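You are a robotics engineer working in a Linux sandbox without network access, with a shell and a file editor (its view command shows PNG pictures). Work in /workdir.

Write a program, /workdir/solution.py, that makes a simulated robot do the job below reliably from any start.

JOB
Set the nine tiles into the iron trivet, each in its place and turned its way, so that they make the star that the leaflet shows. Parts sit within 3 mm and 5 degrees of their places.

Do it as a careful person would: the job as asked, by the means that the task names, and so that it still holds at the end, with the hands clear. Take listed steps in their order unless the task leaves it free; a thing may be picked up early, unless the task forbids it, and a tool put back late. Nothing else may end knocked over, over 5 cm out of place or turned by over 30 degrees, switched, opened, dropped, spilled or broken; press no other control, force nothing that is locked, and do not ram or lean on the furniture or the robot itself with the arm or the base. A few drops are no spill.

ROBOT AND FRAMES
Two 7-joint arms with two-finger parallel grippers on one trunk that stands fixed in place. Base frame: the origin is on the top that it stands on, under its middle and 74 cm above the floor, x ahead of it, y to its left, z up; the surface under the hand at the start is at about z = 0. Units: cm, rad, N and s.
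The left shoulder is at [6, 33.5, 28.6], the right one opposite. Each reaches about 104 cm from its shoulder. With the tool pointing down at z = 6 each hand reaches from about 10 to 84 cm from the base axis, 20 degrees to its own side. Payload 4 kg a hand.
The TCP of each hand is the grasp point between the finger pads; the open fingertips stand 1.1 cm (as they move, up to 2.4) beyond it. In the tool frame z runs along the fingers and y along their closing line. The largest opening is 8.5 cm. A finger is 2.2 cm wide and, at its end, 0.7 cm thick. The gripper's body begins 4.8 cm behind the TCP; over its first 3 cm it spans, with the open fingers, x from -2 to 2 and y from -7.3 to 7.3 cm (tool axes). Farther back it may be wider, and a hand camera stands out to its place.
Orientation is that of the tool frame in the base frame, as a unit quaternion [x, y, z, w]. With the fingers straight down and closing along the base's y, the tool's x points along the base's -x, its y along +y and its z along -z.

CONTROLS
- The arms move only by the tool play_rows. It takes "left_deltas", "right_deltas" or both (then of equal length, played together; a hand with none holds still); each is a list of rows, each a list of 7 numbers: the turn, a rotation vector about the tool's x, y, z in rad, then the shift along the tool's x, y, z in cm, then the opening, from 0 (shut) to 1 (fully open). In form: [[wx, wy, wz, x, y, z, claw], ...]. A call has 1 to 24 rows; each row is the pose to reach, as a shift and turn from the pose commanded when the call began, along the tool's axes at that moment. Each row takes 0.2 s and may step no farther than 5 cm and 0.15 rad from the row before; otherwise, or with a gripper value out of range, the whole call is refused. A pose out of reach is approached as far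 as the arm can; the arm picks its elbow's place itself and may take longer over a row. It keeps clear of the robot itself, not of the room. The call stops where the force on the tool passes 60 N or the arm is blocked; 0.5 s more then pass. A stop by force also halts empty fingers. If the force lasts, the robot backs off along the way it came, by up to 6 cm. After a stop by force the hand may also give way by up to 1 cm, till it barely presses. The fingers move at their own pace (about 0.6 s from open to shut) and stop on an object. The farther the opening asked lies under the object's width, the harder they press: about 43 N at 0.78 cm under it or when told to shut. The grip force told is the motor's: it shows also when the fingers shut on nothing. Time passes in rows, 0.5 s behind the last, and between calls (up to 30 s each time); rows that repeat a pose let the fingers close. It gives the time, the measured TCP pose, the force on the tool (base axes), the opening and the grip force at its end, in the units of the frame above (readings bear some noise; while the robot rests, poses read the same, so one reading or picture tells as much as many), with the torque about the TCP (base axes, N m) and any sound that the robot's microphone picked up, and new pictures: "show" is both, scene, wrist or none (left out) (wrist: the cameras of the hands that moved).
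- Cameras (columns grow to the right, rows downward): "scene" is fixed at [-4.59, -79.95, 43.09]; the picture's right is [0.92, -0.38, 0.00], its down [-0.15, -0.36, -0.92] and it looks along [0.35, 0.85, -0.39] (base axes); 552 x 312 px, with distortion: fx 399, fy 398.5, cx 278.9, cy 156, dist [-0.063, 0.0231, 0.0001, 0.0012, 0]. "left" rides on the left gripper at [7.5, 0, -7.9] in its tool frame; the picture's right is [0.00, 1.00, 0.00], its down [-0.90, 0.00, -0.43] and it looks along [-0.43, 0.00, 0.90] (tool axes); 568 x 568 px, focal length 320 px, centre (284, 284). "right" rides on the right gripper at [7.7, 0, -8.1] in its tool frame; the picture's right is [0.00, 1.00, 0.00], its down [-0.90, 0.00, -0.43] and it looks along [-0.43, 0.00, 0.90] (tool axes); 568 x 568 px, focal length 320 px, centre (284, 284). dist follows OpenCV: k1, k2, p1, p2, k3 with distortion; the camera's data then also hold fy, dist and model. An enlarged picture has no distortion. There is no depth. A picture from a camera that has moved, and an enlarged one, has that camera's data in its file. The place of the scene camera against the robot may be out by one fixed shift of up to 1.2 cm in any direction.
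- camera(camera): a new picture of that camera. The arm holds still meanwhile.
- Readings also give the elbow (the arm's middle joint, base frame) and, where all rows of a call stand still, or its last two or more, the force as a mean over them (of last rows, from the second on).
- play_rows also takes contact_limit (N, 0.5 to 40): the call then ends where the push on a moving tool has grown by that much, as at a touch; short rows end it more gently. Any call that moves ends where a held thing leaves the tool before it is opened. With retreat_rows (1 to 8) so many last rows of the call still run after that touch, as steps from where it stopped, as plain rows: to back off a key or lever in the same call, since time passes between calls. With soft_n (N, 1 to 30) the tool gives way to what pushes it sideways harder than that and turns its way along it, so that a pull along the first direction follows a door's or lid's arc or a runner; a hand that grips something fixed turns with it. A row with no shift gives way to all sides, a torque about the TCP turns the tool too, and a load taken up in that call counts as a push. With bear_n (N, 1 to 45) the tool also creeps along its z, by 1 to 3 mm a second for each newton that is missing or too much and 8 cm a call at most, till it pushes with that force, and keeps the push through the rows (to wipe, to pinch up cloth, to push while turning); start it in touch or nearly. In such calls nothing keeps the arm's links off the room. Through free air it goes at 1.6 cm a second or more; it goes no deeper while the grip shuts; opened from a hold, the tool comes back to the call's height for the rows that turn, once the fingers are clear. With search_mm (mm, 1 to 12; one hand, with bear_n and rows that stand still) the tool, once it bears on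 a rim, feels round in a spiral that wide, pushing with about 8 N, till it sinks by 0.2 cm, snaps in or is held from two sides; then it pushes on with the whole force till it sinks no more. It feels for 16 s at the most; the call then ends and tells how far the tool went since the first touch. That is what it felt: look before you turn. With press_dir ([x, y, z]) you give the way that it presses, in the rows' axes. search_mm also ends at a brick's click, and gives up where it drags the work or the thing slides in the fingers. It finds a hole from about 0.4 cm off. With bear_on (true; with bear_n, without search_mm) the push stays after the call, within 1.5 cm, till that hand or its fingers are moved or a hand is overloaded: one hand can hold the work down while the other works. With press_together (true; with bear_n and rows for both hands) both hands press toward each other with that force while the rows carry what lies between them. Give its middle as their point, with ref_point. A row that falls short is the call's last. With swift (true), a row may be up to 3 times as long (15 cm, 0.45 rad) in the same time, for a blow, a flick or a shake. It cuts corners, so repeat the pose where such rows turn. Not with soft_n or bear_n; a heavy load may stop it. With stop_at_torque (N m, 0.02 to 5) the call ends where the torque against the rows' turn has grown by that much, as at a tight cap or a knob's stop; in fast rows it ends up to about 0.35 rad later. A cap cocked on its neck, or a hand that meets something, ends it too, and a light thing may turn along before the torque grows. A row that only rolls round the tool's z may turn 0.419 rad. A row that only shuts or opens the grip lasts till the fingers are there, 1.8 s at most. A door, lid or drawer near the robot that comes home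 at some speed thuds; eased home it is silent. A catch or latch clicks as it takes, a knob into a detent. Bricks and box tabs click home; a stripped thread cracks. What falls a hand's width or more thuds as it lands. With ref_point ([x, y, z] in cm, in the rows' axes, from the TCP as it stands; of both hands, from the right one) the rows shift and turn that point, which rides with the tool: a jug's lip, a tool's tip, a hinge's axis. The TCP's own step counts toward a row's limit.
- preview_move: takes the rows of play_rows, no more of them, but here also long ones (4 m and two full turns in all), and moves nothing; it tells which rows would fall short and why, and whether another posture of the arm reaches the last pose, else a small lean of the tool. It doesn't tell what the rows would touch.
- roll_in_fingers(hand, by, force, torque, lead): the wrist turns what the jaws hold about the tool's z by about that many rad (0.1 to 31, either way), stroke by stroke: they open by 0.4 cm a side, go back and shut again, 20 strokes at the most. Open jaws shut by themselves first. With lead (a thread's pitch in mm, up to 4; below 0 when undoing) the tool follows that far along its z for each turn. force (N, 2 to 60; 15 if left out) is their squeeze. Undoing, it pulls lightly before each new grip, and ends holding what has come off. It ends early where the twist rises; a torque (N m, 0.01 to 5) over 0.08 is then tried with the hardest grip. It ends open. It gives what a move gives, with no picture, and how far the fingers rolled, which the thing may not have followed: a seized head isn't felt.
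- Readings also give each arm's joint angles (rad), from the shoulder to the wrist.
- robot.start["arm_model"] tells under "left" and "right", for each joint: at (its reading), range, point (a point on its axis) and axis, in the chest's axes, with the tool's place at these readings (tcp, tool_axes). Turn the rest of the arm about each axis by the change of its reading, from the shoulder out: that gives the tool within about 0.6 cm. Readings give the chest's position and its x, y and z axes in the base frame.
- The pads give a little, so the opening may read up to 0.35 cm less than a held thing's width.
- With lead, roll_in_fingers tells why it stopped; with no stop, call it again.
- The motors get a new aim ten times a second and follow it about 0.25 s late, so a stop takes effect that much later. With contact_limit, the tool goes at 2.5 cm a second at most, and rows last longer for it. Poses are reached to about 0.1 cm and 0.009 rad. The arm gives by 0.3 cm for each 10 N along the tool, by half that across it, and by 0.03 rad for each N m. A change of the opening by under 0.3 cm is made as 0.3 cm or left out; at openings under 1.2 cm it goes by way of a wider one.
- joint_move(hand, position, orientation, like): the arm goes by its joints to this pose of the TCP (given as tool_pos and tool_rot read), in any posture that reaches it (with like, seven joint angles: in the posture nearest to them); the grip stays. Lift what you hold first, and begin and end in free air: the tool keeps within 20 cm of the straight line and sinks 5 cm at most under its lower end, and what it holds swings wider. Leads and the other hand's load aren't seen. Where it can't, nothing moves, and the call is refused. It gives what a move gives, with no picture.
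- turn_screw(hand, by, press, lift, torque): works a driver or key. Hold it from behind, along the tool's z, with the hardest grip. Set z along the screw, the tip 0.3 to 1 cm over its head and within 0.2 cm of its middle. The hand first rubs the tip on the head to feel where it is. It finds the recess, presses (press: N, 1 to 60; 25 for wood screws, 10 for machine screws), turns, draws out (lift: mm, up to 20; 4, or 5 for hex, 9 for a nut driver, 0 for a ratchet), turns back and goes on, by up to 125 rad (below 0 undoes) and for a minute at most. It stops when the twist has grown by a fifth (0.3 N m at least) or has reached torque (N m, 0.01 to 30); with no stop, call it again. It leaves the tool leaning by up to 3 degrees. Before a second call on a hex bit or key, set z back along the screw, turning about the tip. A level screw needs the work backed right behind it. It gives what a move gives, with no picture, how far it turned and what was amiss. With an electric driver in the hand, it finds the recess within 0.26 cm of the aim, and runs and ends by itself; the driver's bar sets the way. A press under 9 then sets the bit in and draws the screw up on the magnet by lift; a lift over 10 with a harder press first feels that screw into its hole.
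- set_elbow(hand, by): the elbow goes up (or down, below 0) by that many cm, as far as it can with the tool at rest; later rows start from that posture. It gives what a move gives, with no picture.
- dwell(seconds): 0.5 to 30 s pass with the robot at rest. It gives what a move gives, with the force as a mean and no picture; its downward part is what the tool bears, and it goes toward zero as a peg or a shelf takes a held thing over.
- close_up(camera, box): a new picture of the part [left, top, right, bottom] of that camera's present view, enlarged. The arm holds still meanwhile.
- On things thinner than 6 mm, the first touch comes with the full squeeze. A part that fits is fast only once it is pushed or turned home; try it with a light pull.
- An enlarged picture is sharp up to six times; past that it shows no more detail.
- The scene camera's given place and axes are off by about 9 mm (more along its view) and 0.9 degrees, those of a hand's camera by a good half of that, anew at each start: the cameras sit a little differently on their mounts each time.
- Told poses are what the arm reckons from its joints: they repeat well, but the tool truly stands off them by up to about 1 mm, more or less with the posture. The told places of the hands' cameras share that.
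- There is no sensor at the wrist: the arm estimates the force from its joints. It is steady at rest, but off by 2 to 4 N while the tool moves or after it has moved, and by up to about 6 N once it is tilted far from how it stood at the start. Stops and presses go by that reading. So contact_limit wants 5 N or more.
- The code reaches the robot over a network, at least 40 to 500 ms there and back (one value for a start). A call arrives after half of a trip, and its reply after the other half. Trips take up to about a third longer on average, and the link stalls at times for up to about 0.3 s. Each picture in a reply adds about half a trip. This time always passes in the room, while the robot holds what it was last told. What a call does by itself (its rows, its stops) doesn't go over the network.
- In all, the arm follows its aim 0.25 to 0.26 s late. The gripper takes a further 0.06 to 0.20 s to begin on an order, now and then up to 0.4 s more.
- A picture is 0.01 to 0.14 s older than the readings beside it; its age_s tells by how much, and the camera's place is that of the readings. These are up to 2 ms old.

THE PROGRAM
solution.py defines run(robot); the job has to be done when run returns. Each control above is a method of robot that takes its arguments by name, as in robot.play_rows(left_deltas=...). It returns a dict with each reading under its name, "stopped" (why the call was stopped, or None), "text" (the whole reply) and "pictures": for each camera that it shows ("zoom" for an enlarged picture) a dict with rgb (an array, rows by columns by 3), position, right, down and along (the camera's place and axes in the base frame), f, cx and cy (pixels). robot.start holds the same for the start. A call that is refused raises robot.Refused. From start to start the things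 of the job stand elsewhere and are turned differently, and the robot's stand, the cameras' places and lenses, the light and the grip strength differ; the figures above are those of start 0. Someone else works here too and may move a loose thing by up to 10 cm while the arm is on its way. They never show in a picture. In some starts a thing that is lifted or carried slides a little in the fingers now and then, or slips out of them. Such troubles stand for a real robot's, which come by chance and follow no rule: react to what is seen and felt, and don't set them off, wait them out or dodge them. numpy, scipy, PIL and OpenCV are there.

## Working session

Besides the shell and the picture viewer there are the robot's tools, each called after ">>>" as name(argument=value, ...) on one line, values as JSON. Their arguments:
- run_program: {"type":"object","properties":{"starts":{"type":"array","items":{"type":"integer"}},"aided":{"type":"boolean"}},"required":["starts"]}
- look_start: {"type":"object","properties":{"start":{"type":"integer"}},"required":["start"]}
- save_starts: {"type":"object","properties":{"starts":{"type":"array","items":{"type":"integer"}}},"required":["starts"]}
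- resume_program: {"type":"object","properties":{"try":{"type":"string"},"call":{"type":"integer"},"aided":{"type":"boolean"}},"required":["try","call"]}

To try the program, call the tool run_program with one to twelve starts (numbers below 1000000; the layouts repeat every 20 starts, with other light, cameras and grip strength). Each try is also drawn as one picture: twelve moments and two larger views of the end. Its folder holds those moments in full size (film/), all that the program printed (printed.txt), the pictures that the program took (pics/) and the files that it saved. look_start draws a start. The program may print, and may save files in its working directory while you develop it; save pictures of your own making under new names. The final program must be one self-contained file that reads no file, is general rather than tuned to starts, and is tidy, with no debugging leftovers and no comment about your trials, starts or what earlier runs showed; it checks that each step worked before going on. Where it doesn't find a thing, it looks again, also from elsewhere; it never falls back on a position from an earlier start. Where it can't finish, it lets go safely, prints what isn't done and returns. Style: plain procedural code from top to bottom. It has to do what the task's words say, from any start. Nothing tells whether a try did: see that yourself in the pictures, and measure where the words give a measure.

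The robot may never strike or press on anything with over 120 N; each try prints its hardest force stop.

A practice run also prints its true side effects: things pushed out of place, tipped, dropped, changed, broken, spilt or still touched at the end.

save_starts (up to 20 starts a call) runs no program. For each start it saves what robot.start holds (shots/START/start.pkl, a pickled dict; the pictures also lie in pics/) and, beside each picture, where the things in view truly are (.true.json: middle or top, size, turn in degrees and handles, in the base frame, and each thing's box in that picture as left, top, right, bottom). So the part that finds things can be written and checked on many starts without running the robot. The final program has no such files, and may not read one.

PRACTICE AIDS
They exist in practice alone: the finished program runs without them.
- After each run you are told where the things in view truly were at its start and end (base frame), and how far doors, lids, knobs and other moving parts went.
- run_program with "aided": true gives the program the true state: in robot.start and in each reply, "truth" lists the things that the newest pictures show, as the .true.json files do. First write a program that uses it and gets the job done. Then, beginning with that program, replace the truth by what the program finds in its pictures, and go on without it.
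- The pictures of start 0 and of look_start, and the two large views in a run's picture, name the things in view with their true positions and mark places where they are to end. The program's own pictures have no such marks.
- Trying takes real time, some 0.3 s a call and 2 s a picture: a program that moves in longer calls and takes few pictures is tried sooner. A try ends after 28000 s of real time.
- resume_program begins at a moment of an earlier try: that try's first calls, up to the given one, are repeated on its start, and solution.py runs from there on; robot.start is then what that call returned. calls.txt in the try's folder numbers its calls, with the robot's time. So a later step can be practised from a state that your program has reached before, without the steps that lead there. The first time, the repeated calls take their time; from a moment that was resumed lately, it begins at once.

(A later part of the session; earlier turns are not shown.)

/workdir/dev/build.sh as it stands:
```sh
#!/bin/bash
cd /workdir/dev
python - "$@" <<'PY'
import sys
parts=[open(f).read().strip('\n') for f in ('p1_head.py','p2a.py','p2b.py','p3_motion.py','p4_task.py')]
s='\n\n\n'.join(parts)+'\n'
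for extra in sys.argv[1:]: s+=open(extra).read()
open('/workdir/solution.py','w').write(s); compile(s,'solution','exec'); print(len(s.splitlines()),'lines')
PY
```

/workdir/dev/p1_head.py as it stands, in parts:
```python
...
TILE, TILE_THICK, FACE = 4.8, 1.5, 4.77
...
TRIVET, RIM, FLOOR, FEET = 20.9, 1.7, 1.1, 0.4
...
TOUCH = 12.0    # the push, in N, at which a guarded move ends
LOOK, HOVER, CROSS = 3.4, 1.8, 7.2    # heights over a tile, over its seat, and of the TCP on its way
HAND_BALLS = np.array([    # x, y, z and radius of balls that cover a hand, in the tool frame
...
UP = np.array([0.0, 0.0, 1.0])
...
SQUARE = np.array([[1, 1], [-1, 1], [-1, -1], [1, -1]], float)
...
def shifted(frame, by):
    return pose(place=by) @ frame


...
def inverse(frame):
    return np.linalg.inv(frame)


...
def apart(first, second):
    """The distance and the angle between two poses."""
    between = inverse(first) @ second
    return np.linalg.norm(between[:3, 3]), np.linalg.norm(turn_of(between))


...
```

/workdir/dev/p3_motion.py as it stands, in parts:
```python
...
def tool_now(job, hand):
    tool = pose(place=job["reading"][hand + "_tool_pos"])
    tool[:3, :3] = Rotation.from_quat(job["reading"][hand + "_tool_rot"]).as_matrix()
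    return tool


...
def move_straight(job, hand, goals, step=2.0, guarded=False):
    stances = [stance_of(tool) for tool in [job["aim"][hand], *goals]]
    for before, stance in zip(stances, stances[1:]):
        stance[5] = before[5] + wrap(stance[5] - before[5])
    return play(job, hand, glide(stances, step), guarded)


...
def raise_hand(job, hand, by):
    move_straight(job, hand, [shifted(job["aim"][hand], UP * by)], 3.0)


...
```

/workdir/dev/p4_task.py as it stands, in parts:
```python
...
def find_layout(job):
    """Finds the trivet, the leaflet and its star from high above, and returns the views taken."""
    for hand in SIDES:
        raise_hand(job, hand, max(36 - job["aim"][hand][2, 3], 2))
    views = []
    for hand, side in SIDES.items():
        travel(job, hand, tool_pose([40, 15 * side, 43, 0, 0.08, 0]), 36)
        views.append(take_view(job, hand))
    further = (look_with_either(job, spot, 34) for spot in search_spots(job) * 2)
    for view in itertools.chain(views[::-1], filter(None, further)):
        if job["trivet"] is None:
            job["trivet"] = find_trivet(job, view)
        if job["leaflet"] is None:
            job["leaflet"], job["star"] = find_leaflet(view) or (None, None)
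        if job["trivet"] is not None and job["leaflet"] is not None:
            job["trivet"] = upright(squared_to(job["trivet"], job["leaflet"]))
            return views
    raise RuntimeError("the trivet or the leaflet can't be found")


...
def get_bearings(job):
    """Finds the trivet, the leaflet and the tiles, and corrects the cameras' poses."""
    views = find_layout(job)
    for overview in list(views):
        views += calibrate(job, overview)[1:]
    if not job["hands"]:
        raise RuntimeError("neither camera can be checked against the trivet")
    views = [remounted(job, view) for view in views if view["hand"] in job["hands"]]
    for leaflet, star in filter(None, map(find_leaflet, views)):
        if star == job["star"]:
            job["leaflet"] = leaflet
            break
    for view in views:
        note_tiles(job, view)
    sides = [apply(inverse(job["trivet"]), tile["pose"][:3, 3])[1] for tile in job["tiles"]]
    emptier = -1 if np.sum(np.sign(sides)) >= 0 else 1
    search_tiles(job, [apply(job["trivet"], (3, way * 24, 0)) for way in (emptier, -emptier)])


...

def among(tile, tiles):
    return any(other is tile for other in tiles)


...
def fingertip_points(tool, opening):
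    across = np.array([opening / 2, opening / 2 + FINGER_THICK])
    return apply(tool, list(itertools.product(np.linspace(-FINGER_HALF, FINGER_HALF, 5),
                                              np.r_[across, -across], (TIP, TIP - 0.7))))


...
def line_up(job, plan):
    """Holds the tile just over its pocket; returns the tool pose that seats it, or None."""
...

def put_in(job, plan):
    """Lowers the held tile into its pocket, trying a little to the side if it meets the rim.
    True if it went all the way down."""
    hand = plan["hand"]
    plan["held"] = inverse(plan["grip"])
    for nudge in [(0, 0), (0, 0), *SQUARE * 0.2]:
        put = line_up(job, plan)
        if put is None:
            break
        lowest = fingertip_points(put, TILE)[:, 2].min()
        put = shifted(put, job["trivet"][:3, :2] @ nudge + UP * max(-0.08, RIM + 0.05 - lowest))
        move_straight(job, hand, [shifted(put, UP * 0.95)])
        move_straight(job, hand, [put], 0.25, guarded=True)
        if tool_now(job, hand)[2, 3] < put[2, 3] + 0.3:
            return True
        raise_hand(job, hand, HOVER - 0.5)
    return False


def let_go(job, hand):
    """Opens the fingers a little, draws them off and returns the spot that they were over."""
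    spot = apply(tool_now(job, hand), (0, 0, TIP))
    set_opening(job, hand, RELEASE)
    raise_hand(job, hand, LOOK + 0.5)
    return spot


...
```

```bash
cd /workdir/dev && python - <<'EOF'
s=open('p4_task.py').read()
s=s.replace('''    for view in itertools.chain(views[::-1], filter(None, further)):
        if job["trivet"] is None:''','''    for view in itertools.chain(views[::-1], filter(None, further)):
        if not among(view, views):
            views.append(view)
        if job["trivet"] is None:''')
s=s.replace('''    """Finds the trivet, the leaflet and its star from high above, and returns the views taken."""''',
'''    """Finds the trivet, the leaflet and its star. Returns the views taken, of which the first
    two are each hand's overview from high above."""''')
s=s.replace("for overview in list(views):","for overview in views[:2]:")
s=s.replace('''def among(tile, tiles):
    return any(other is tile for other in tiles)''','''def among(thing, things):
    return any(other is thing for other in things)''')
s=s.replace('''    for nudge in [(0, 0), (0, 0), *SQUARE * 0.2]:
        put = line_up(job, plan)
        if put is None:
            break
        lowest = fingertip_points(put, TILE)[:, 2].min()
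        put = shifted(put, job["trivet"][:3, :2] @ nudge + UP * max(-0.08, RIM + 0.05 - lowest))
''','''    for ahead, aside in NUDGES:
        put = line_up(job, plan)
        if put is None:
            break
        closing = put[:3, 1] * (1, 1, 0)
        down = min(0.08, fingertip_points(put, TILE)[:, 2].min() - RIM - 0.05)
        put = shifted(put, ahead * np.cross(UP, closing) + aside * closing - down * UP)
''')
open('p4_task.py','w').write(s)
s=open('p1_head.py').read()
s=s.replace('''LOOK, HOVER''','''NUDGES = [(0, 0), (0.18, 0), (-0.18, 0), (0, 0), (0, 0.18), (0, -0.18)]    # tried over a pocket
LOOK, HOVER''',1)
open('p1_head.py','w').write(s)
EOF
grep -n "guarded\|PLAN\|track_triv\|fit_held" ../runs/014_start35/dbg.txt | cut -c1-170 | sed -n 1,140p
```

```text
23:PLAN (0, 0) yellow [ 28.8  -20.39   2.25] tilt 0 right q 2 lean 0 6.6 cost 5.2 cpu 0.1
26:  play pick_up right guarded [ 29.05 -20.32   3.59] err [0.04 0.06 0.04] F [0.1, -0.4, 0.9] w 6.59 q [0.531, 0.503, 0.049, 2.45, -0.143, 0.188, 1.288] t 59.2  
29:  fit_held_tile view 7 (array([-0.  , -0.03,  0.04]), array([ 0.29, -0.7 , -0.2 ]))
30:  track_trivet view 7 (array([-0.02,  0.07, -0.02]), np.float64(-0.3))
31:  play put_in right guarded [28.64  0.94  3.89] err [0.03 0.03 0.01] F [0.3, 1.3, 2.1] w 4.81 q [1.101, 0.642, 0.171, 1.998, -0.208, 0.506, 0.799] t 66.9  
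33:  track_trivet view 8 (array([ 0.02, -0.03, -0.03]), np.float64(0.2))
35:PLAN (1, 0) red [ 38.53 -32.83   2.3 ] tilt 0 right q 0 lean 0 6.6 cost 5.3 cpu 0.1
38:  play pick_up right guarded [ 38.39 -32.78   3.59] err [-0.03 -0.    0.  ] F [-0.2, 0.4, 0.7] w 6.62 q [0.202, 0.564, 0.265, 2.264, -0.407, 0.358, 1.204] t 75.5  
41:  fit_held_tile view 10 (array([-0.08,  0.07,  0.09]), array([-0.11,  0.97,  0.02]))
42:  track_trivet view 10 (array([ 0.02, -0.05,  0.  ]), np.float64(-0.3))
43:  play put_in right guarded [35.29  0.99  3.96] err [-0.03 -0.    0.09] F [-0.8, 0.4, 1.6] w 4.81 q [1.229, 0.763, 0.583, 1.845, -0.623, 0.737, -0.283] t 83.8  
45:  track_trivet view 11 (array([-0.07,  0.  , -0.02]), np.float64(0.5))
48:PLAN (0, 1) red [29.08 20.29  2.27] tilt 0 left q 0 lean 0 6.6 cost 5.8 cpu 0.1
51:  play pick_up left guarded [29.03 20.36  3.49] err [ 0.01  0.08 -0.13] F [0.7, 0.1, 0.0] w 6.62 q [0.506, 0.508, 0.019, 2.45, -0.077, 0.183, -0.681] t 99.1  
54:  fit_held_tile view 13 (array([-0.04,  0.  , -0.04]), array([-0.  , -0.46,  0.15]))
55:  track_trivet view 13 (array([ 0.05,  0.06, -0.01]), np.float64(-0.7))
56:  play put_in left guarded [28.53  7.49  3.85] err [-0.    0.02 -0.01] F [-0.6, 0.5, -2.5] w 4.81 q [0.588, 0.6, -0.346, 2.197, 0.497, 0.412, 0.222] t 108.6  
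58:  track_trivet view 14 (array([-0.  ,  0.02, -0.07]), np.float64(0.0))
62:PLAN (0, -1) red [ 20.15 -20.45   2.24] tilt 0 left q 0 lean 0 6.6 cost 5.6 cpu 0.1
65:  play pick_up left guarded [ 20.15 -20.39   3.59] err [-0.05  0.03 -0.02] F [-1.0, 0.2, -0.3] w 6.62 q [1.189, 0.883, -0.211, 1.438, 0.215, 0.843, 0.079] t 119.3  
68:  fit_held_tile view 16 (array([0.1 , 0.  , 0.05]), array([ 0.28, -0.85,  0.25]))
69:  track_trivet view 16 (array([ 0.02, -0.01,  0.04]), np.float64(-0.3))
70:  play put_in left guarded [28.7  -5.74  3.91] err [-0.07 -0.05  0.03] F [-0.6, -0.1, -0.4] w 4.81 q [0.63, 0.813, -0.625, 1.813, 0.661, 0.744, 1.522] t 128.5  
72:  track_trivet view 17 (array([0.03, 0.  , 0.04]), np.float64(0.1))
76:PLAN (-1, 0) red [22.03 30.06  2.2 ] tilt 0 left q 0 lean -0.3 6.6 cost 7.5 cpu 0.1
79:  play pick_up left guarded [22.41 29.96  3.77] err [-0.07  0.01  0.01] F [0.2, 1.2, 0.4] w 6.62 q [0.496, 0.588, 0.532, 2.487, -0.613, 0.531, 0.559] t 144.5  
82:  fit_held_tile view 19 (array([-0.02,  0.01,  0.04]), array([ 0.23,  0.35, -0.16]))
83:  track_trivet view 19 (array([-0.  ,  0.02,  0.03]), np.float64(0.0))
84:  PLAYFAIL put_in left guarded [22.05  1.55  4.68] err [ 0.04 -0.01  0.58] F [-0.1, 0.5, -1.2] w 4.81 q [1.374, 0.578, 0.588, 2.44, -1.689, 0.503, -0.838] t 153.7 stop
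86:  fit_held_tile view 20 (array([-0.04, -0.02, -0.01]), array([0.06, 0.18, 0.06]))
87:  track_trivet view 20 (array([-0.02,  0.02,  0.06]), np.float64(-0.0))
88:  PLAYFAIL put_in left guarded [21.98  1.55  4.58] err [-0.03 -0.06  0.48] F [0.6, 0.9, -2.4] w 4.81 q [1.372, 0.576, 0.572, 2.436, -1.686, 0.483, -0.859] t 158.0 stop
90:  fit_held_tile view 21 (array([-0.02,  0.01,  0.02]), array([0.17, 1.11, 0.17]))
91:  track_trivet view 21 (array([ 0.02, -0.01,  0.05]), np.float64(0.0))
92:  PLAYFAIL put_in left guarded [22.22  1.81  4.62] err [ 0.02 -0.04  0.5 ] F [0.1, -0.3, 0.2] w 4.81 q [1.356, 0.579, 0.579, 2.463, -1.773, 0.51, -0.745] t 162.4 stopp
94:  fit_held_tile view 22 (array([ 0.02, -0.01,  0.04]), array([ 0.03,  0.62, -0.12]))
95:  track_trivet view 22 (array([0.  , 0.04, 0.03]), np.float64(0.0))
96:  PLAYFAIL put_in left guarded [21.79  1.84  4.62] err [-0.02 -0.05  0.5 ] F [-0.1, -1.1, -0.7] w 4.81 q [1.347, 0.579, 0.574, 2.475, -1.803, 0.524, -0.71] t 166.7 sto
98:  fit_held_tile view 23 (array([-0.01,  0.03, -0.03]), array([-0.03,  0.11, -0.1 ]))
99:  track_trivet view 23 (array([-0.  , -0.02,  0.03]), np.float64(0.0))
100:  PLAYFAIL put_in left guarded [21.78  1.48  4.61] err [0.   0.   0.49] F [-0.1, 1.3, -0.1] w 4.81 q [1.354, 0.579, 0.565, 2.471, -1.82, 0.515, -0.705] t 171.0 stoppe
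102:  fit_held_tile view 24 (array([-0.  , -0.02, -0.01]), array([ 0.22, -0.06, -0.04]))
103:  track_trivet view 24 (array([-0.  , -0.01,  0.04]), np.float64(-0.0))
104:  play put_in left guarded [22.05  1.45  4.12] err [-0.14 -0.02 -0.02] F [-3.3, -0.8, -2.0] w 4.81 q [1.349, 0.599, 0.56, 2.466, -1.84, 0.517, -0.693] t 175.3  
106:  track_trivet view 25 (array([ 0.03, -0.01,  0.04]), np.float64(-0.0))
109:PLAN (1, 1) blue [31.84 33.01  2.31] tilt 0 left q 0 lean 0 6.6 cost 5.7 cpu 0.1
112:  play pick_up left guarded [31.68 32.98  3.65] err [ 0.   -0.01  0.06] F [-0.2, -1.2, -0.1] w 6.62 q [0.234, 0.506, 0.305, 2.475, -0.674, 0.229, 0.611] t 185.8  
115:  fit_held_tile view 27 (array([ 0.03, -0.03,  0.12]), array([-0.  , -0.36,  0.25]))
116:  track_trivet view 27 (array([-0.13, -0.01,  0.02]), np.float64(0.0))
117:  play put_in left guarded [35.09  7.58  3.97] err [-0.02  0.03  0.08] F [-0.1, 1.0, 0.7] w 4.81 q [1.339, 0.798, 0.932, 2.073, -0.951, 0.784, -1.377] t 195.1  
119:  track_trivet view 28 (array([ 0.02, -0.02,  0.03]), np.float64(0.0))
122:PLAN (1, -1) blue [ 37.33 -16.93   2.26] tilt 0 right q 0 lean 0 6.6 cost 5.9 cpu 0.1
126:  play pick_up right guarded [ 37.3  -16.93   3.56] err [-0.02  0.04  0.02] F [-0.1, 0.6, 0.9] w 6.62 q [0.33, 0.6, -0.19, 2.161, 0.276, 0.405, 0.204] t 212.8  
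129:  fit_held_tile view 30 (array([-0.1 , -0.01,  0.12]), array([0.04, 0.86, 0.  ]))
130:  track_trivet view 30 (array([ 0.02, -0.07, -0.01]), np.float64(0.8))
131:  play put_in right guarded [35.15 -5.6   3.95] err [-0.03  0.01  0.06] F [0.1, 0.6, 0.0] w 4.81 q [0.258, 0.78, -0.74, 2.004, 0.866, 0.686, 1.597] t 222.8  
133:  track_trivet view 31 (array([ 0.01,  0.03, -0.04]), np.float64(0.1))
136:PLAN (-1, 1) blue [21.58 20.73  2.35] tilt 0 right q 0 lean 0 6.6 cost 5.5 cpu 0.1
139:  play pick_up right guarded [21.58 20.64  3.53] err [-0.01 -0.05 -0.07] F [-0.5, 1.3, 0.8] w 6.62 q [1.164, 0.899, -0.222, 1.408, 0.229, 0.864, 1.613] t 233.2  
142:  fit_held_tile view 33 (array([0.01, 0.01, 0.02]), array([-0.04, -0.48, -0.25]))
143:  track_trivet view 33 (array([0.  , 0.05, 0.04]), np.float64(-0.3))
144:  play put_in right guarded [21.86  7.32  3.89] err [-0.01 -0.06  0.03] F [0.7, 0.6, 1.0] w 4.81 q [1.033, 0.698, -0.23, 1.887, 0.26, 0.586, 1.728] t 240.3  
146:  track_trivet view 34 (array([-0.  , -0.05, -0.  ]), np.float64(-0.1))
148:PLAN (-1, -1) blue [ 23.1  -38.43   2.  ] tilt 0 right q 0 lean -0.3 6.6 cost 7.2 cpu 0.1
152:PLAN (-1, -1) blue [ 22.86 -38.58   1.5 ] tilt 0 right q 0 lean -0.3 6.6 cost 7.1 cpu 0.1
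155:  play pick_up right guarded [ 23.21 -39.1    2.97] err [-0.02 -0.01  0.01] F [0.0, -0.6, 1.2] w 6.62 q [-0.208, 0.606, 0.436, 2.466, -0.703, 0.524, 0.386] t 256.8  
158:  fit_held_tile view 37 (array([-0.02, -0.01,  0.05]), array([ 0.03,  0.31, -0.36]))
159:  track_trivet view 37 (array([ 0.07,  0.15, -0.  ]), np.float64(-0.0))
160:  PLAYFAIL put_in right guarded [22.11 -5.    4.66] err [-0.04  0.02  0.57] F [-1.6, 0.5, 0.5] w 4.81 q [1.204, 0.656, 0.061, 1.995, 0.124, 0.773, 0.332] t 267.7 stop
162:  fit_held_tile view 38 (array([-0.  ,  0.01,  0.02]), array([ 0.01,  0.28, -0.04]))
163:  track_trivet view 38 (array([ 0.  ,  0.01, -0.01]), np.float64(-0.0))
164:  PLAYFAIL put_in right guarded [22.15 -5.    4.67] err [ 0.   -0.    0.58] F [-0.1, 0.4, 0.7] w 4.81 q [1.208, 0.658, 0.061, 1.99, 0.133, 0.78, 0.319] t 272.0 stoppe
166:  fit_held_tile view 39 (array([-0.01,  0.  , -0.01]), array([ 0.03,  0.6 , -0.05]))
167:  track_trivet view 39 (array([ 0.01, -0.  , -0.01]), np.float64(0.0))
168:  PLAYFAIL put_in right guarded [22.4  -4.75  4.67] err [0.05 0.02 0.57] F [-0.4, 0.3, 1.3] w 4.81 q [1.206, 0.668, 0.058, 1.969, 0.138, 0.803, 0.316] t 276.2 stopped
170:  fit_held_tile view 40 (array([-0.01, -0.  ,  0.02]), array([-0.04,  0.2 , -0.04]))
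171:  track_trivet view 40 (array([ 0.  , -0.02, -0.03]), np.float64(-0.0))
172:  PLAYFAIL put_in right guarded [21.91 -4.79  4.65] err [-0.04 -0.01  0.55] F [-0.9, 0.8, 0.2] w 4.81 q [1.21, 0.668, 0.051, 1.974, 0.134, 0.803, 0.302] t 280.5 stopp
174:  fit_held_tile view 41 (array([-0.02, -0.01, -0.01]), array([-0.04,  0.28, -0.04]))
175:  track_trivet view 41 (array([-0.  ,  0.  , -0.02]), np.float64(0.0))
176:  PLAYFAIL put_in right guarded [21.94 -5.09  4.63] err [-0.03  0.06  0.53] F [-0.7, 0.2, 0.4] w 4.81 q [1.199, 0.67, 0.042, 1.974, 0.141, 0.806, 0.312] t 284.9 stopp
178:  fit_held_tile view 42 (array([-0.  ,  0.02, -0.02]), array([0.01, 0.3 , 0.  ]))
179:  track_trivet view 42 (array([0.02, 0.02, 0.  ]), np.float64(-0.0))
180:  PLAYFAIL put_in right guarded [22.39 -5.16  4.61] err [ 0.02 -0.04  0.51] F [-1.2, -0.4, 2.0] w 4.81 q [1.206, 0.67, 0.052, 1.974, 0.154, 0.803, 0.29] t 289.2 stopp
181:  PLAYFAIL lower_to_touch right guarded [ 23.14 -39.08   2.96] err [-0.08  0.02  0.76] F [0.2, -0.2, 0.2] w 4.81 q [-0.225, 0.604, 0.41, 2.463, -0.677, 0.517, 0.349] 
186:PLAN (-1, -1) blue [ 22.82 -38.66   1.49] tilt 0 right q 0 lean 0.3 6.6 cost 9.9 cpu 0.1
189:  play pick_up right guarded [ 23.16 -39.05   3.02] err [ 0.04  0.03 -0.  ] F [-0.4, 0.3, 0.5] w 6.62 q [-0.728, 0.6, -0.257, 2.447, 0.058, 0.387, 2.676] t 323.9  
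192:  fit_held_tile view 46 (array([-0.02, -0.04, -0.02]), array([-0.06, -0.51,  0.08]))
193:  track_trivet view 46 (array([ 0.12, -0.18,  0.02]), np.float64(0.3))
194:  play put_in right guarded [22.16 -5.29  4.12] err [0.02 0.02 0.03] F [-1.7, 0.5, 0.3] w 4.81 q [1.81, 0.895, 1.007, 2.025, -0.674, 0.953, -1.972] t 337.2  
196:  track_trivet view 47 (array([-0.08,  0.08,  0.03]), np.float64(0.4))
206:  track_trivet view 49 (array([ 0.05, -0.  , -0.05]), np.float64(0.4))
```

```bash
cd /workdir/dev && python - <<'EOF'
s=open('p4_task.py').read()
old=s[s.index('def put_in'):s.index('def let_go')]
new='''def put_in(job, plan):
    """Lowers the held tile into its pocket, trying a little to the side if it meets the rim.
    True if it went all the way down."""
    hand = plan["hand"]
    plan["held"] = inverse(plan["grip"])
    tried = []
    for _ in range(6):
        put = line_up(job, plan)
        if put is None:
            break
        closing = put[:3, 1] * (1, 1, 0)
        down = min(0.08, fingertip_points(put, TILE)[:, 2].min() - RIM - 0.05)
        choices = [shifted(put, ahead * np.cross(UP, closing) + aside * closing - down * UP)
                   for ahead, aside in NUDGES]
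        put = min(choices, key=lambda choice: sum(apart(choice, old)[0] < 0.13 for old in tried))
        tried.append(put)
        move_straight(job, hand, [shifted(put, UP * 0.95)])
        move_straight(job, hand, [put], 0.25, guarded=True)
        if tool_now(job, hand)[2, 3] < put[2, 3] + 0.3:
            return True
        raise_hand(job, hand, HOVER - 0.5)
    return False


'''
s=s.replace(old,new)
open('p4_task.py','w').write(s)
s=open('p1_head.py').read()
s=s.replace('''NUDGES = [(0, 0), (0.18, 0), (-0.18, 0), (0, 0), (0, 0.18), (0, -0.18)]    # tried over a pocket
''','''NUDGES = [(0, 0), (0.22, 0), (-0.22, 0), (0, 0.22), (0, -0.22)]    # in search of a pocket
''',1)
open('p1_head.py','w').write(s)
EOF
./build.sh hooks.py
```

```text
1374 lines
```

>>> run_program(starts=[21,22,23,24,26,27,28])

```text
start 21: the program ran to its end; ended at 269 s after 156 calls; force stops 0; side effects: none; picture: runs/016_start21/film.png
truly, at the start (base frame, cm): iron trivet middle [26.5, 0.0, 0.9], turned -90.0 degrees; centre tile middle [29.0, -20.4, 1.6], turned -87.0 degrees; star point tile middle [22.0, 29.6, 1.6], turned 4.0 degrees; corner tile middle [26.1, 14.8, 1.4], turned 110.0 degrees; star point tile middle [35.9, 26.5, 1.6], turned 84.0 degrees; corner tile middle [22.3, -34.2, 1.6], turned 15.0 degrees; star point tile middle [20.2, -20.4, 1.6], turned -88.0 degrees; corner tile middle [29.5, 34.0, 1.6], turned -115.0 degrees; star point tile middle [36.5, -31.9, 1.6], turned -100.0 degrees; corner tile middle [38.9, -15.3, 1.5], turned 162.0 degrees; star trivet leaflet middle [53.6, -2.0, 13.3], turned -89.0 degrees; right tile board middle [29.0, -25.0, 0.4], turned -90.0 degrees; left tile board middle [27.0, 25.0, 0.4],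 turned -90.0 degrees
truly, at the end (base frame, cm): iron trivet middle [26.5, 0.0, 0.9], turned -90.0 degrees; centre tile middle [26.5, 0.0, 1.9], turned -90.0 degrees; star point tile middle [19.9, 0.0, 1.9], turned 90.0 degrees; corner tile middle [33.0, -6.6, 1.9], turned 90.0 degrees; star point tile middle [26.5, 6.6, 1.9], turned 0.0 degrees; corner tile middle [19.9, -6.6, 1.9], turned 0.0 degrees; star point tile middle [26.4, -6.7, 1.9], turned -180.0 degrees; corner tile middle [19.9, 6.6, 1.9], turned -90.0 degrees; star point tile middle [33.1, 0.0, 1.9], turned -90.0 degrees; corner tile middle [33.1, 6.6, 1.9], turned -180.0 degrees
All nine tiles sit in the trivet.
cpu 8 views 34

start 22: the program ran to its end; ended at 275 s after 173 calls; force stops 0; side effects: none; picture: runs/016_start22/film.png
truly, at the start (base frame, cm): iron trivet middle [26.5, 0.0, 0.9], turned -90.0 degrees; centre tile middle [41.0, -32.1, 1.6], turned -61.0 degrees; star point tile middle [21.8, 29.3, 1.6], turned 4.0 degrees; corner tile middle [21.9, 20.1, 1.6], turned -93.0 degrees; star point tile middle [32.6, 17.3, 1.6], turned -122.0 degrees; corner tile middle [20.3, -32.1, 1.6], turned -172.0 degrees; corner tile middle [34.3, 25.8, 1.6], turned -88.0 degrees; star point tile middle [32.0, -32.9, 1.6], turned 106.0 degrees; corner tile middle [37.8, -20.4, 1.6], turned 178.0 degrees; star trivet leaflet middle [54.0, 0.0, 13.3], turned -90.0 degrees; right tile board middle [29.0, -25.0, 0.4], turned -90.0 degrees; left tile board middle [26.9, 24.7, 0.4], turned -90.0 degrees
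truly, at the end (base frame, cm): iron trivet middle [26.5, 0.0, 0.9], turned -90.0 degrees; centre tile middle [26.5, 0.0, 1.9], turned 0.0 degrees; star point tile middle [19.9, 0.0, 1.9], turned 90.0 degrees; corner tile middle [19.9, 6.6, 1.9], turned -90.0 degrees; star point tile middle [26.5, 6.6, 1.9], turned 0.0 degrees; corner tile middle [19.8, -6.6, 1.9], turned 0.0 degrees; star point tile middle [26.4, -6.6, 1.9], turned 180.0 degrees; corner tile middle [33.1, 6.6, 1.9], turned -180.0 degrees; star point tile middle [33.1, 0.0, 1.9], turned -90.0 degrees; corner tile middle [33.1, -6.6, 1.9], turned 90.0 degrees
  PLAYFAIL put_in left guarded [19.86  0.71  4.55] err [ 0.   -0.07  0.46] F [0.7, 1.2, 0.7] w 4.79 q [1.108, 0.524, 0.101, 2.435, -1.927, 0.215, -0.686] t 150.4 stopped in row 4 (left hand): the force on the tool changed by as much as was asked; the commanded pose now lies on the row's line, as far along as th 
  PLAYFAIL put_in left guarded [19.88  1.07  4.46] err [0.   0.01 0.35] F [2.7, 1.5, 2.0] w 4.79 q [1.162, 0.543, 0.229, 2.494, -2.107, 0.361, -0.463] t 154.8 stopped in row 4 (left hand): the force on the tool changed by as much as was asked; the commanded pose now lies on the row's line, as far along as th 
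  is_seatedFAIL view 36 None
All nine tiles sit in the trivet.
cpu 9 views 38

start 23: the program ran to its end; ended at 295 s after 167 calls; force stops 0; side effects: none; picture: runs/016_start23/film.png
truly, at the start (base frame, cm): iron trivet middle [29.0, 1.4, 0.9], turned -92.0 degrees; centre tile middle [34.0, -30.3, 1.6], turned 174.0 degrees; star point tile middle [21.9, 30.0, 1.6], turned 1.0 degrees; corner tile middle [21.9, 19.1, 1.6], turned 77.0 degrees; star point tile middle [28.6, 27.4, 1.6], turned 72.0 degrees; corner tile middle [25.0, -27.3, 1.6], turned 173.0 degrees; star point tile middle [20.2, -20.4, 1.6], turned -88.0 degrees; corner tile middle [35.8, 27.3, 1.6], turned 167.0 degrees; star point tile middle [42.9, -26.4, 1.4], turned -76.0 degrees; corner tile middle [35.9, -16.2, 1.6], turned -179.0 degrees; star trivet leaflet middle [54.2, -0.7, 13.3], turned -91.0 degrees; left tile board middle [26.7, 25.1, 0.4], turned -93.0 degrees; right tile board middle [29.0, -25.0, 0.4], turned -90.0 degrees
truly, at the end (base frame, cm): iron trivet middle [29.0, 1.4, 0.9], turned -92.0 degrees; centre tile middle [29.0, 1.3, 1.9], turned -92.0 degrees; star point tile middle [22.4, 1.6, 1.9], turned 88.0 degrees; corner tile middle [35.4, -5.4, 1.9], turned 89.0 degrees; star point tile middle [29.2, 8.0, 1.9], turned -2.0 degrees; corner tile middle [22.2, -5.0, 1.9], turned -2.0 degrees; star point tile middle [35.6, 1.2, 1.9], turned -91.0 degrees; corner tile middle [22.6, 8.2, 1.9], turned -92.0 degrees; star point tile middle [28.8, -5.2, 1.9], turned 179.0 degrees; corner tile middle [35.8, 7.8, 1.9], turned 178.0 degrees
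  close_inFAIL view 16 False
  is_seatedFAIL view 35 None
All nine tiles sit in the trivet.
cpu 9 views 37

start 24: the program ran to its end; ended at 285 s after 162 calls; force stops 0; side effects: none; picture: runs/016_start24/film.png
truly, at the start (base frame, cm): iron trivet middle [26.5, 0.0, 0.9], turned -90.0 degrees; centre tile middle [31.0, -28.4, 1.6], turned 1.0 degrees; star point tile middle [22.0, 29.6, 1.6], turned 4.0 degrees; corner tile middle [22.4, 17.7, 1.6], turned 68.0 degrees; star point tile middle [30.5, 22.0, 1.6], turned 40.0 degrees; corner tile middle [21.5, -36.4, 1.2], turned -175.0 degrees; corner tile middle [35.4, 30.4, 1.6], turned -55.0 degrees; star point tile middle [38.8, -27.0, 1.6], turned -92.0 degrees; corner tile middle [34.4, -17.2, 1.6], turned -91.0 degrees; star trivet leaflet middle [52.6, 8.0, 13.3], turned -91.0 degrees; left tile board middle [27.0, 25.0, 0.4], turned -90.0 degrees; right tile board middle [29.0, -25.0, 0.4], turned -90.0 degrees
truly, at the end (base frame, cm): iron trivet middle [26.5, 0.0, 0.9], turned -90.0 degrees; centre tile middle [26.5, 0.1, 1.9], turned 90.0 degrees; star point tile middle [19.8, 0.0, 1.9], turned 90.0 degrees; corner tile middle [33.0, -6.6, 1.9], turned 90.0 degrees; star point tile middle [26.5, 6.5, 1.9], turned 0.0 degrees; corner tile middle [19.9, -6.5, 1.9], turned 0.0 degrees; star point tile middle [26.5, -6.7, 1.9], turned 180.0 degrees; corner tile middle [19.9, 6.6, 1.9], turned -90.0 degrees; star point tile middle [33.1, 0.0, 1.9], turned -90.0 degrees; corner tile middle [33.1, 6.6, 1.9], turned -180.0 degrees
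  is_seatedFAIL view 34 None
All nine tiles sit in the trivet.
cpu 8 views 36

start 26: the program ran to its end; ended at 296 s after 156 calls; force stops 0; side effects: none; picture: runs/016_start26/film.png
truly, at the start (base frame, cm): iron trivet middle [29.5, 1.7, 0.9], turned -86.0 degrees; centre tile middle [39.0, -22.0, 1.6], turned -73.0 degrees; star point tile middle [22.0, 29.6, 1.6], turned 4.0 degrees; corner tile middle [35.0, 17.3, 1.6], turned -177.0 degrees; star point tile middle [28.9, 25.1, 1.6], turned -15.0 degrees; corner tile middle [23.8, -35.1, 1.4], turned 135.0 degrees; star point tile middle [20.2, -20.4, 1.6], turned -88.0 degrees; corner tile middle [31.9, 35.2, 1.4], turned -162.0 degrees; star point tile middle [33.6, -29.6, 1.6], turned -177.0 degrees; corner tile middle [40.9, -32.7, 1.6], turned -103.0 degrees; star trivet leaflet middle [53.5, 0.7, 13.3], turned -90.0 degrees; left tile board middle [27.0, 25.0, 0.4], turned -90.0 degrees; right tile board middle [29.0, -25.0, 0.4], turned -90.0 degrees
truly, at the end (base frame, cm): iron trivet middle [29.5, 1.7, 0.9], turned -86.0 degrees; centre tile middle [29.4, 1.7, 1.9], turned 4.0 degrees; star point tile middle [22.9, 1.3, 1.9], turned 94.0 degrees; corner tile middle [35.6, 8.8, 1.9], turned -176.0 degrees; star point tile middle [29.0, 8.3, 1.9], turned 5.0 degrees; corner tile middle [23.4, -5.3, 1.9], turned 4.0 degrees; star point tile middle [30.0, -4.9, 1.9], turned -176.0 degrees; corner tile middle [36.6, -4.4, 1.9], turned 94.0 degrees; star point tile middle [36.1, 2.2, 1.9], turned -86.0 degrees; corner tile middle [22.4, 7.8, 1.9], turned -86.0 degrees
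  is_seatedFAIL view 34 None
All nine tiles sit in the trivet.
cpu 8 views 36

start 27: the program ran to its end; ended at 309 s after 174 calls; force stops 0; side effects: none; picture: runs/016_start27/film.png
truly, at the start (base frame, cm): iron trivet middle [26.5, 0.0, 0.9], turned -90.0 degrees; centre tile middle [29.5, -21.8, 1.6], turned -87.0 degrees; star point tile middle [22.0, 29.6, 1.6], turned 4.0 degrees; corner tile middle [22.0, 20.4, 1.6], turned -93.0 degrees; star point tile middle [31.2, 15.3, 1.5], turned -116.0 degrees; corner tile middle [27.3, -29.9, 1.6], turned -86.0 degrees; star point tile middle [38.8, -26.1, 1.6], turned 2.0 degrees; corner tile middle [34.7, 32.4, 1.6], turned 62.0 degrees; star point tile middle [38.1, -18.5, 1.6], turned -104.0 degrees; corner tile middle [42.8, -35.1, 1.5], turned -78.0 degrees; star trivet leaflet middle [54.0, 0.0, 13.3], turned -90.0 degrees; right tile board middle [29.4, -26.4, 0.4], turned -90.0 degrees; left tile board middle [27.0, 25.0, 0.4], turned -90.0 degrees
truly, at the end (base frame, cm): iron trivet middle [26.5, 0.0, 0.9], turned -90.0 degrees; centre tile middle [26.4, 0.0, 1.9], turned -90.0 degrees; star point tile middle [19.9, 0.0, 1.9], turned 90.0 degrees; corner tile middle [19.9, 6.6, 1.9], turned -90.0 degrees; star point tile middle [33.0, 0.0, 1.9], turned -90.0 degrees; corner tile middle [19.9, -6.5, 1.9], turned 0.0 degrees; star point tile middle [26.4, 6.6, 1.9], turned 0.0 degrees; corner tile middle [33.2, -6.6, 1.9], turned 90.0 degrees; star point tile middle [26.5, -6.6, 1.9], turned -180.0 degrees; corner tile middle [33.1, 6.6, 1.9], turned -180.0 degrees
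  PLAYFAIL travel right  [26.43  6.67  5.67] err [0.06 0.04 0.02] F [1.0, -0.5, 1.4] w 3.81 q [1.159, 0.66, 0.099, 1.843, -0.105, 0.642, 0.574] t 107.0 stopped in row 14 (right hand): the held thing left the tool; the commanded pose is now the measured one 
  TRAVELFAIL right approach [26.43  6.67  5.67  0.    0.   -1.57] [26.37  6.63  5.65  0.    0.   -1.57] [ 1.16  0.66  0.1   1.84 -0.1   0.64  0.57]
A red tile slipped out of the fingers and is looked for.
  PLAYFAIL travel right  [ 43.39 -35.05   6.83] err [ 10.42 -41.75   1.18] F [0.0, 0.3, 1.0] w 3.81 q [-0.03, 0.672, 0.031, 1.808, -0.012, 0.927, 1.868] t 177.8 stopped in row 1 (right hand): the held thing left the tool; the commanded pose is now the measured one 
  TRAVELFAIL right approach [ 43.39 -35.05   6.83   0.     0.26  -1.34] [32.97  6.7   5.65  0.    0.   -3.14] [-0.03  0.67  0.03  1.81 -0.01  0.93  1.87]
A blue tile slipped out of the fingers and is looked for.
  is_seatedFAIL view 37 None
All nine tiles sit in the trivet.
cpu 9 views 39

start 28: the program ran to its end; ended at 346 s after 177 calls; force stops 0; side effects: none; picture: runs/016_start28/film.png
truly, at the start (base frame, cm): iron trivet middle [31.5, -5.0, 0.9], turned -90.0 degrees; centre tile middle [34.0, -25.4, 1.6], turned -87.0 degrees; star point tile middle [27.0, 24.6, 1.6], turned 4.0 degrees; corner tile middle [27.1, 12.4, 1.6], turned -114.0 degrees; star point tile middle [39.4, 12.3, 1.6], turned 7.0 degrees; corner tile middle [30.8, -34.9, 1.6], turned -89.0 degrees; star point tile middle [25.2, -25.4, 1.6], turned -88.0 degrees; corner tile middle [39.5, 28.2, 1.6], turned -179.0 degrees; star point tile middle [41.7, -22.7, 1.6], turned 175.0 degrees; corner tile middle [47.5, -37.6, 1.5], turned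 -22.0 degrees; star trivet leaflet middle [59.0, -5.0, 13.3], turned -90.0 degrees; left tile board middle [32.0, 20.0, 0.4], turned -90.0 degrees; right tile board middle [34.0, -30.0, 0.4], turned -90.0 degrees
truly, at the end (base frame, cm): iron trivet middle [31.5, -5.0, 0.9], turned -90.0 degrees; centre tile middle [31.6, -5.0, 1.9], turned -90.0 degrees; star point tile middle [31.5, -11.6, 1.9], turned 180.0 degrees; corner tile middle [38.1, -11.7, 1.9], turned 90.0 degrees; star point tile middle [31.5, 1.6, 1.9], turned 0.0 degrees; corner tile middle [24.9, 1.6, 1.9], turned -90.0 degrees; star point tile middle [25.0, -5.1, 1.9], turned 90.0 degrees; corner tile middle [38.1, 1.6, 1.9], turned -180.0 degrees; star point tile middle [38.1, -5.0, 1.9], turned -90.0 degrees; corner tile middle [24.8, -11.5, 1.9], turned 0.0 degrees; right tile board middle [34.0, -30.0, 0.4], turned -90.0 degrees
  close_inFAIL view 18 False
  PLAYFAIL travel left  [32.43  0.62  7.23] err [-5.65 12.21  1.58] F [-1.3, 1.0, -0.4] w 3.8 q [0.834, 0.592, -0.072, 1.922, 0.072, 0.634, -0.773] t 250.6 stopped in row 13 (left hand): the held thing left the tool; the commanded pose is now the measured one 
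  TRAVELFAIL left approach [32.43  0.62  7.23  0.   -0.    2.96] [ 38.08 -11.59   5.65   0.     0.     1.57] [ 0.83  0.59 -0.07  1.92  0.07  0.63 -0.77]
A blue tile slipped out of the fingers and is looked for.
  is_seatedFAIL view 40 None
All nine tiles sit in the trivet.
cpu 10 views 42
```

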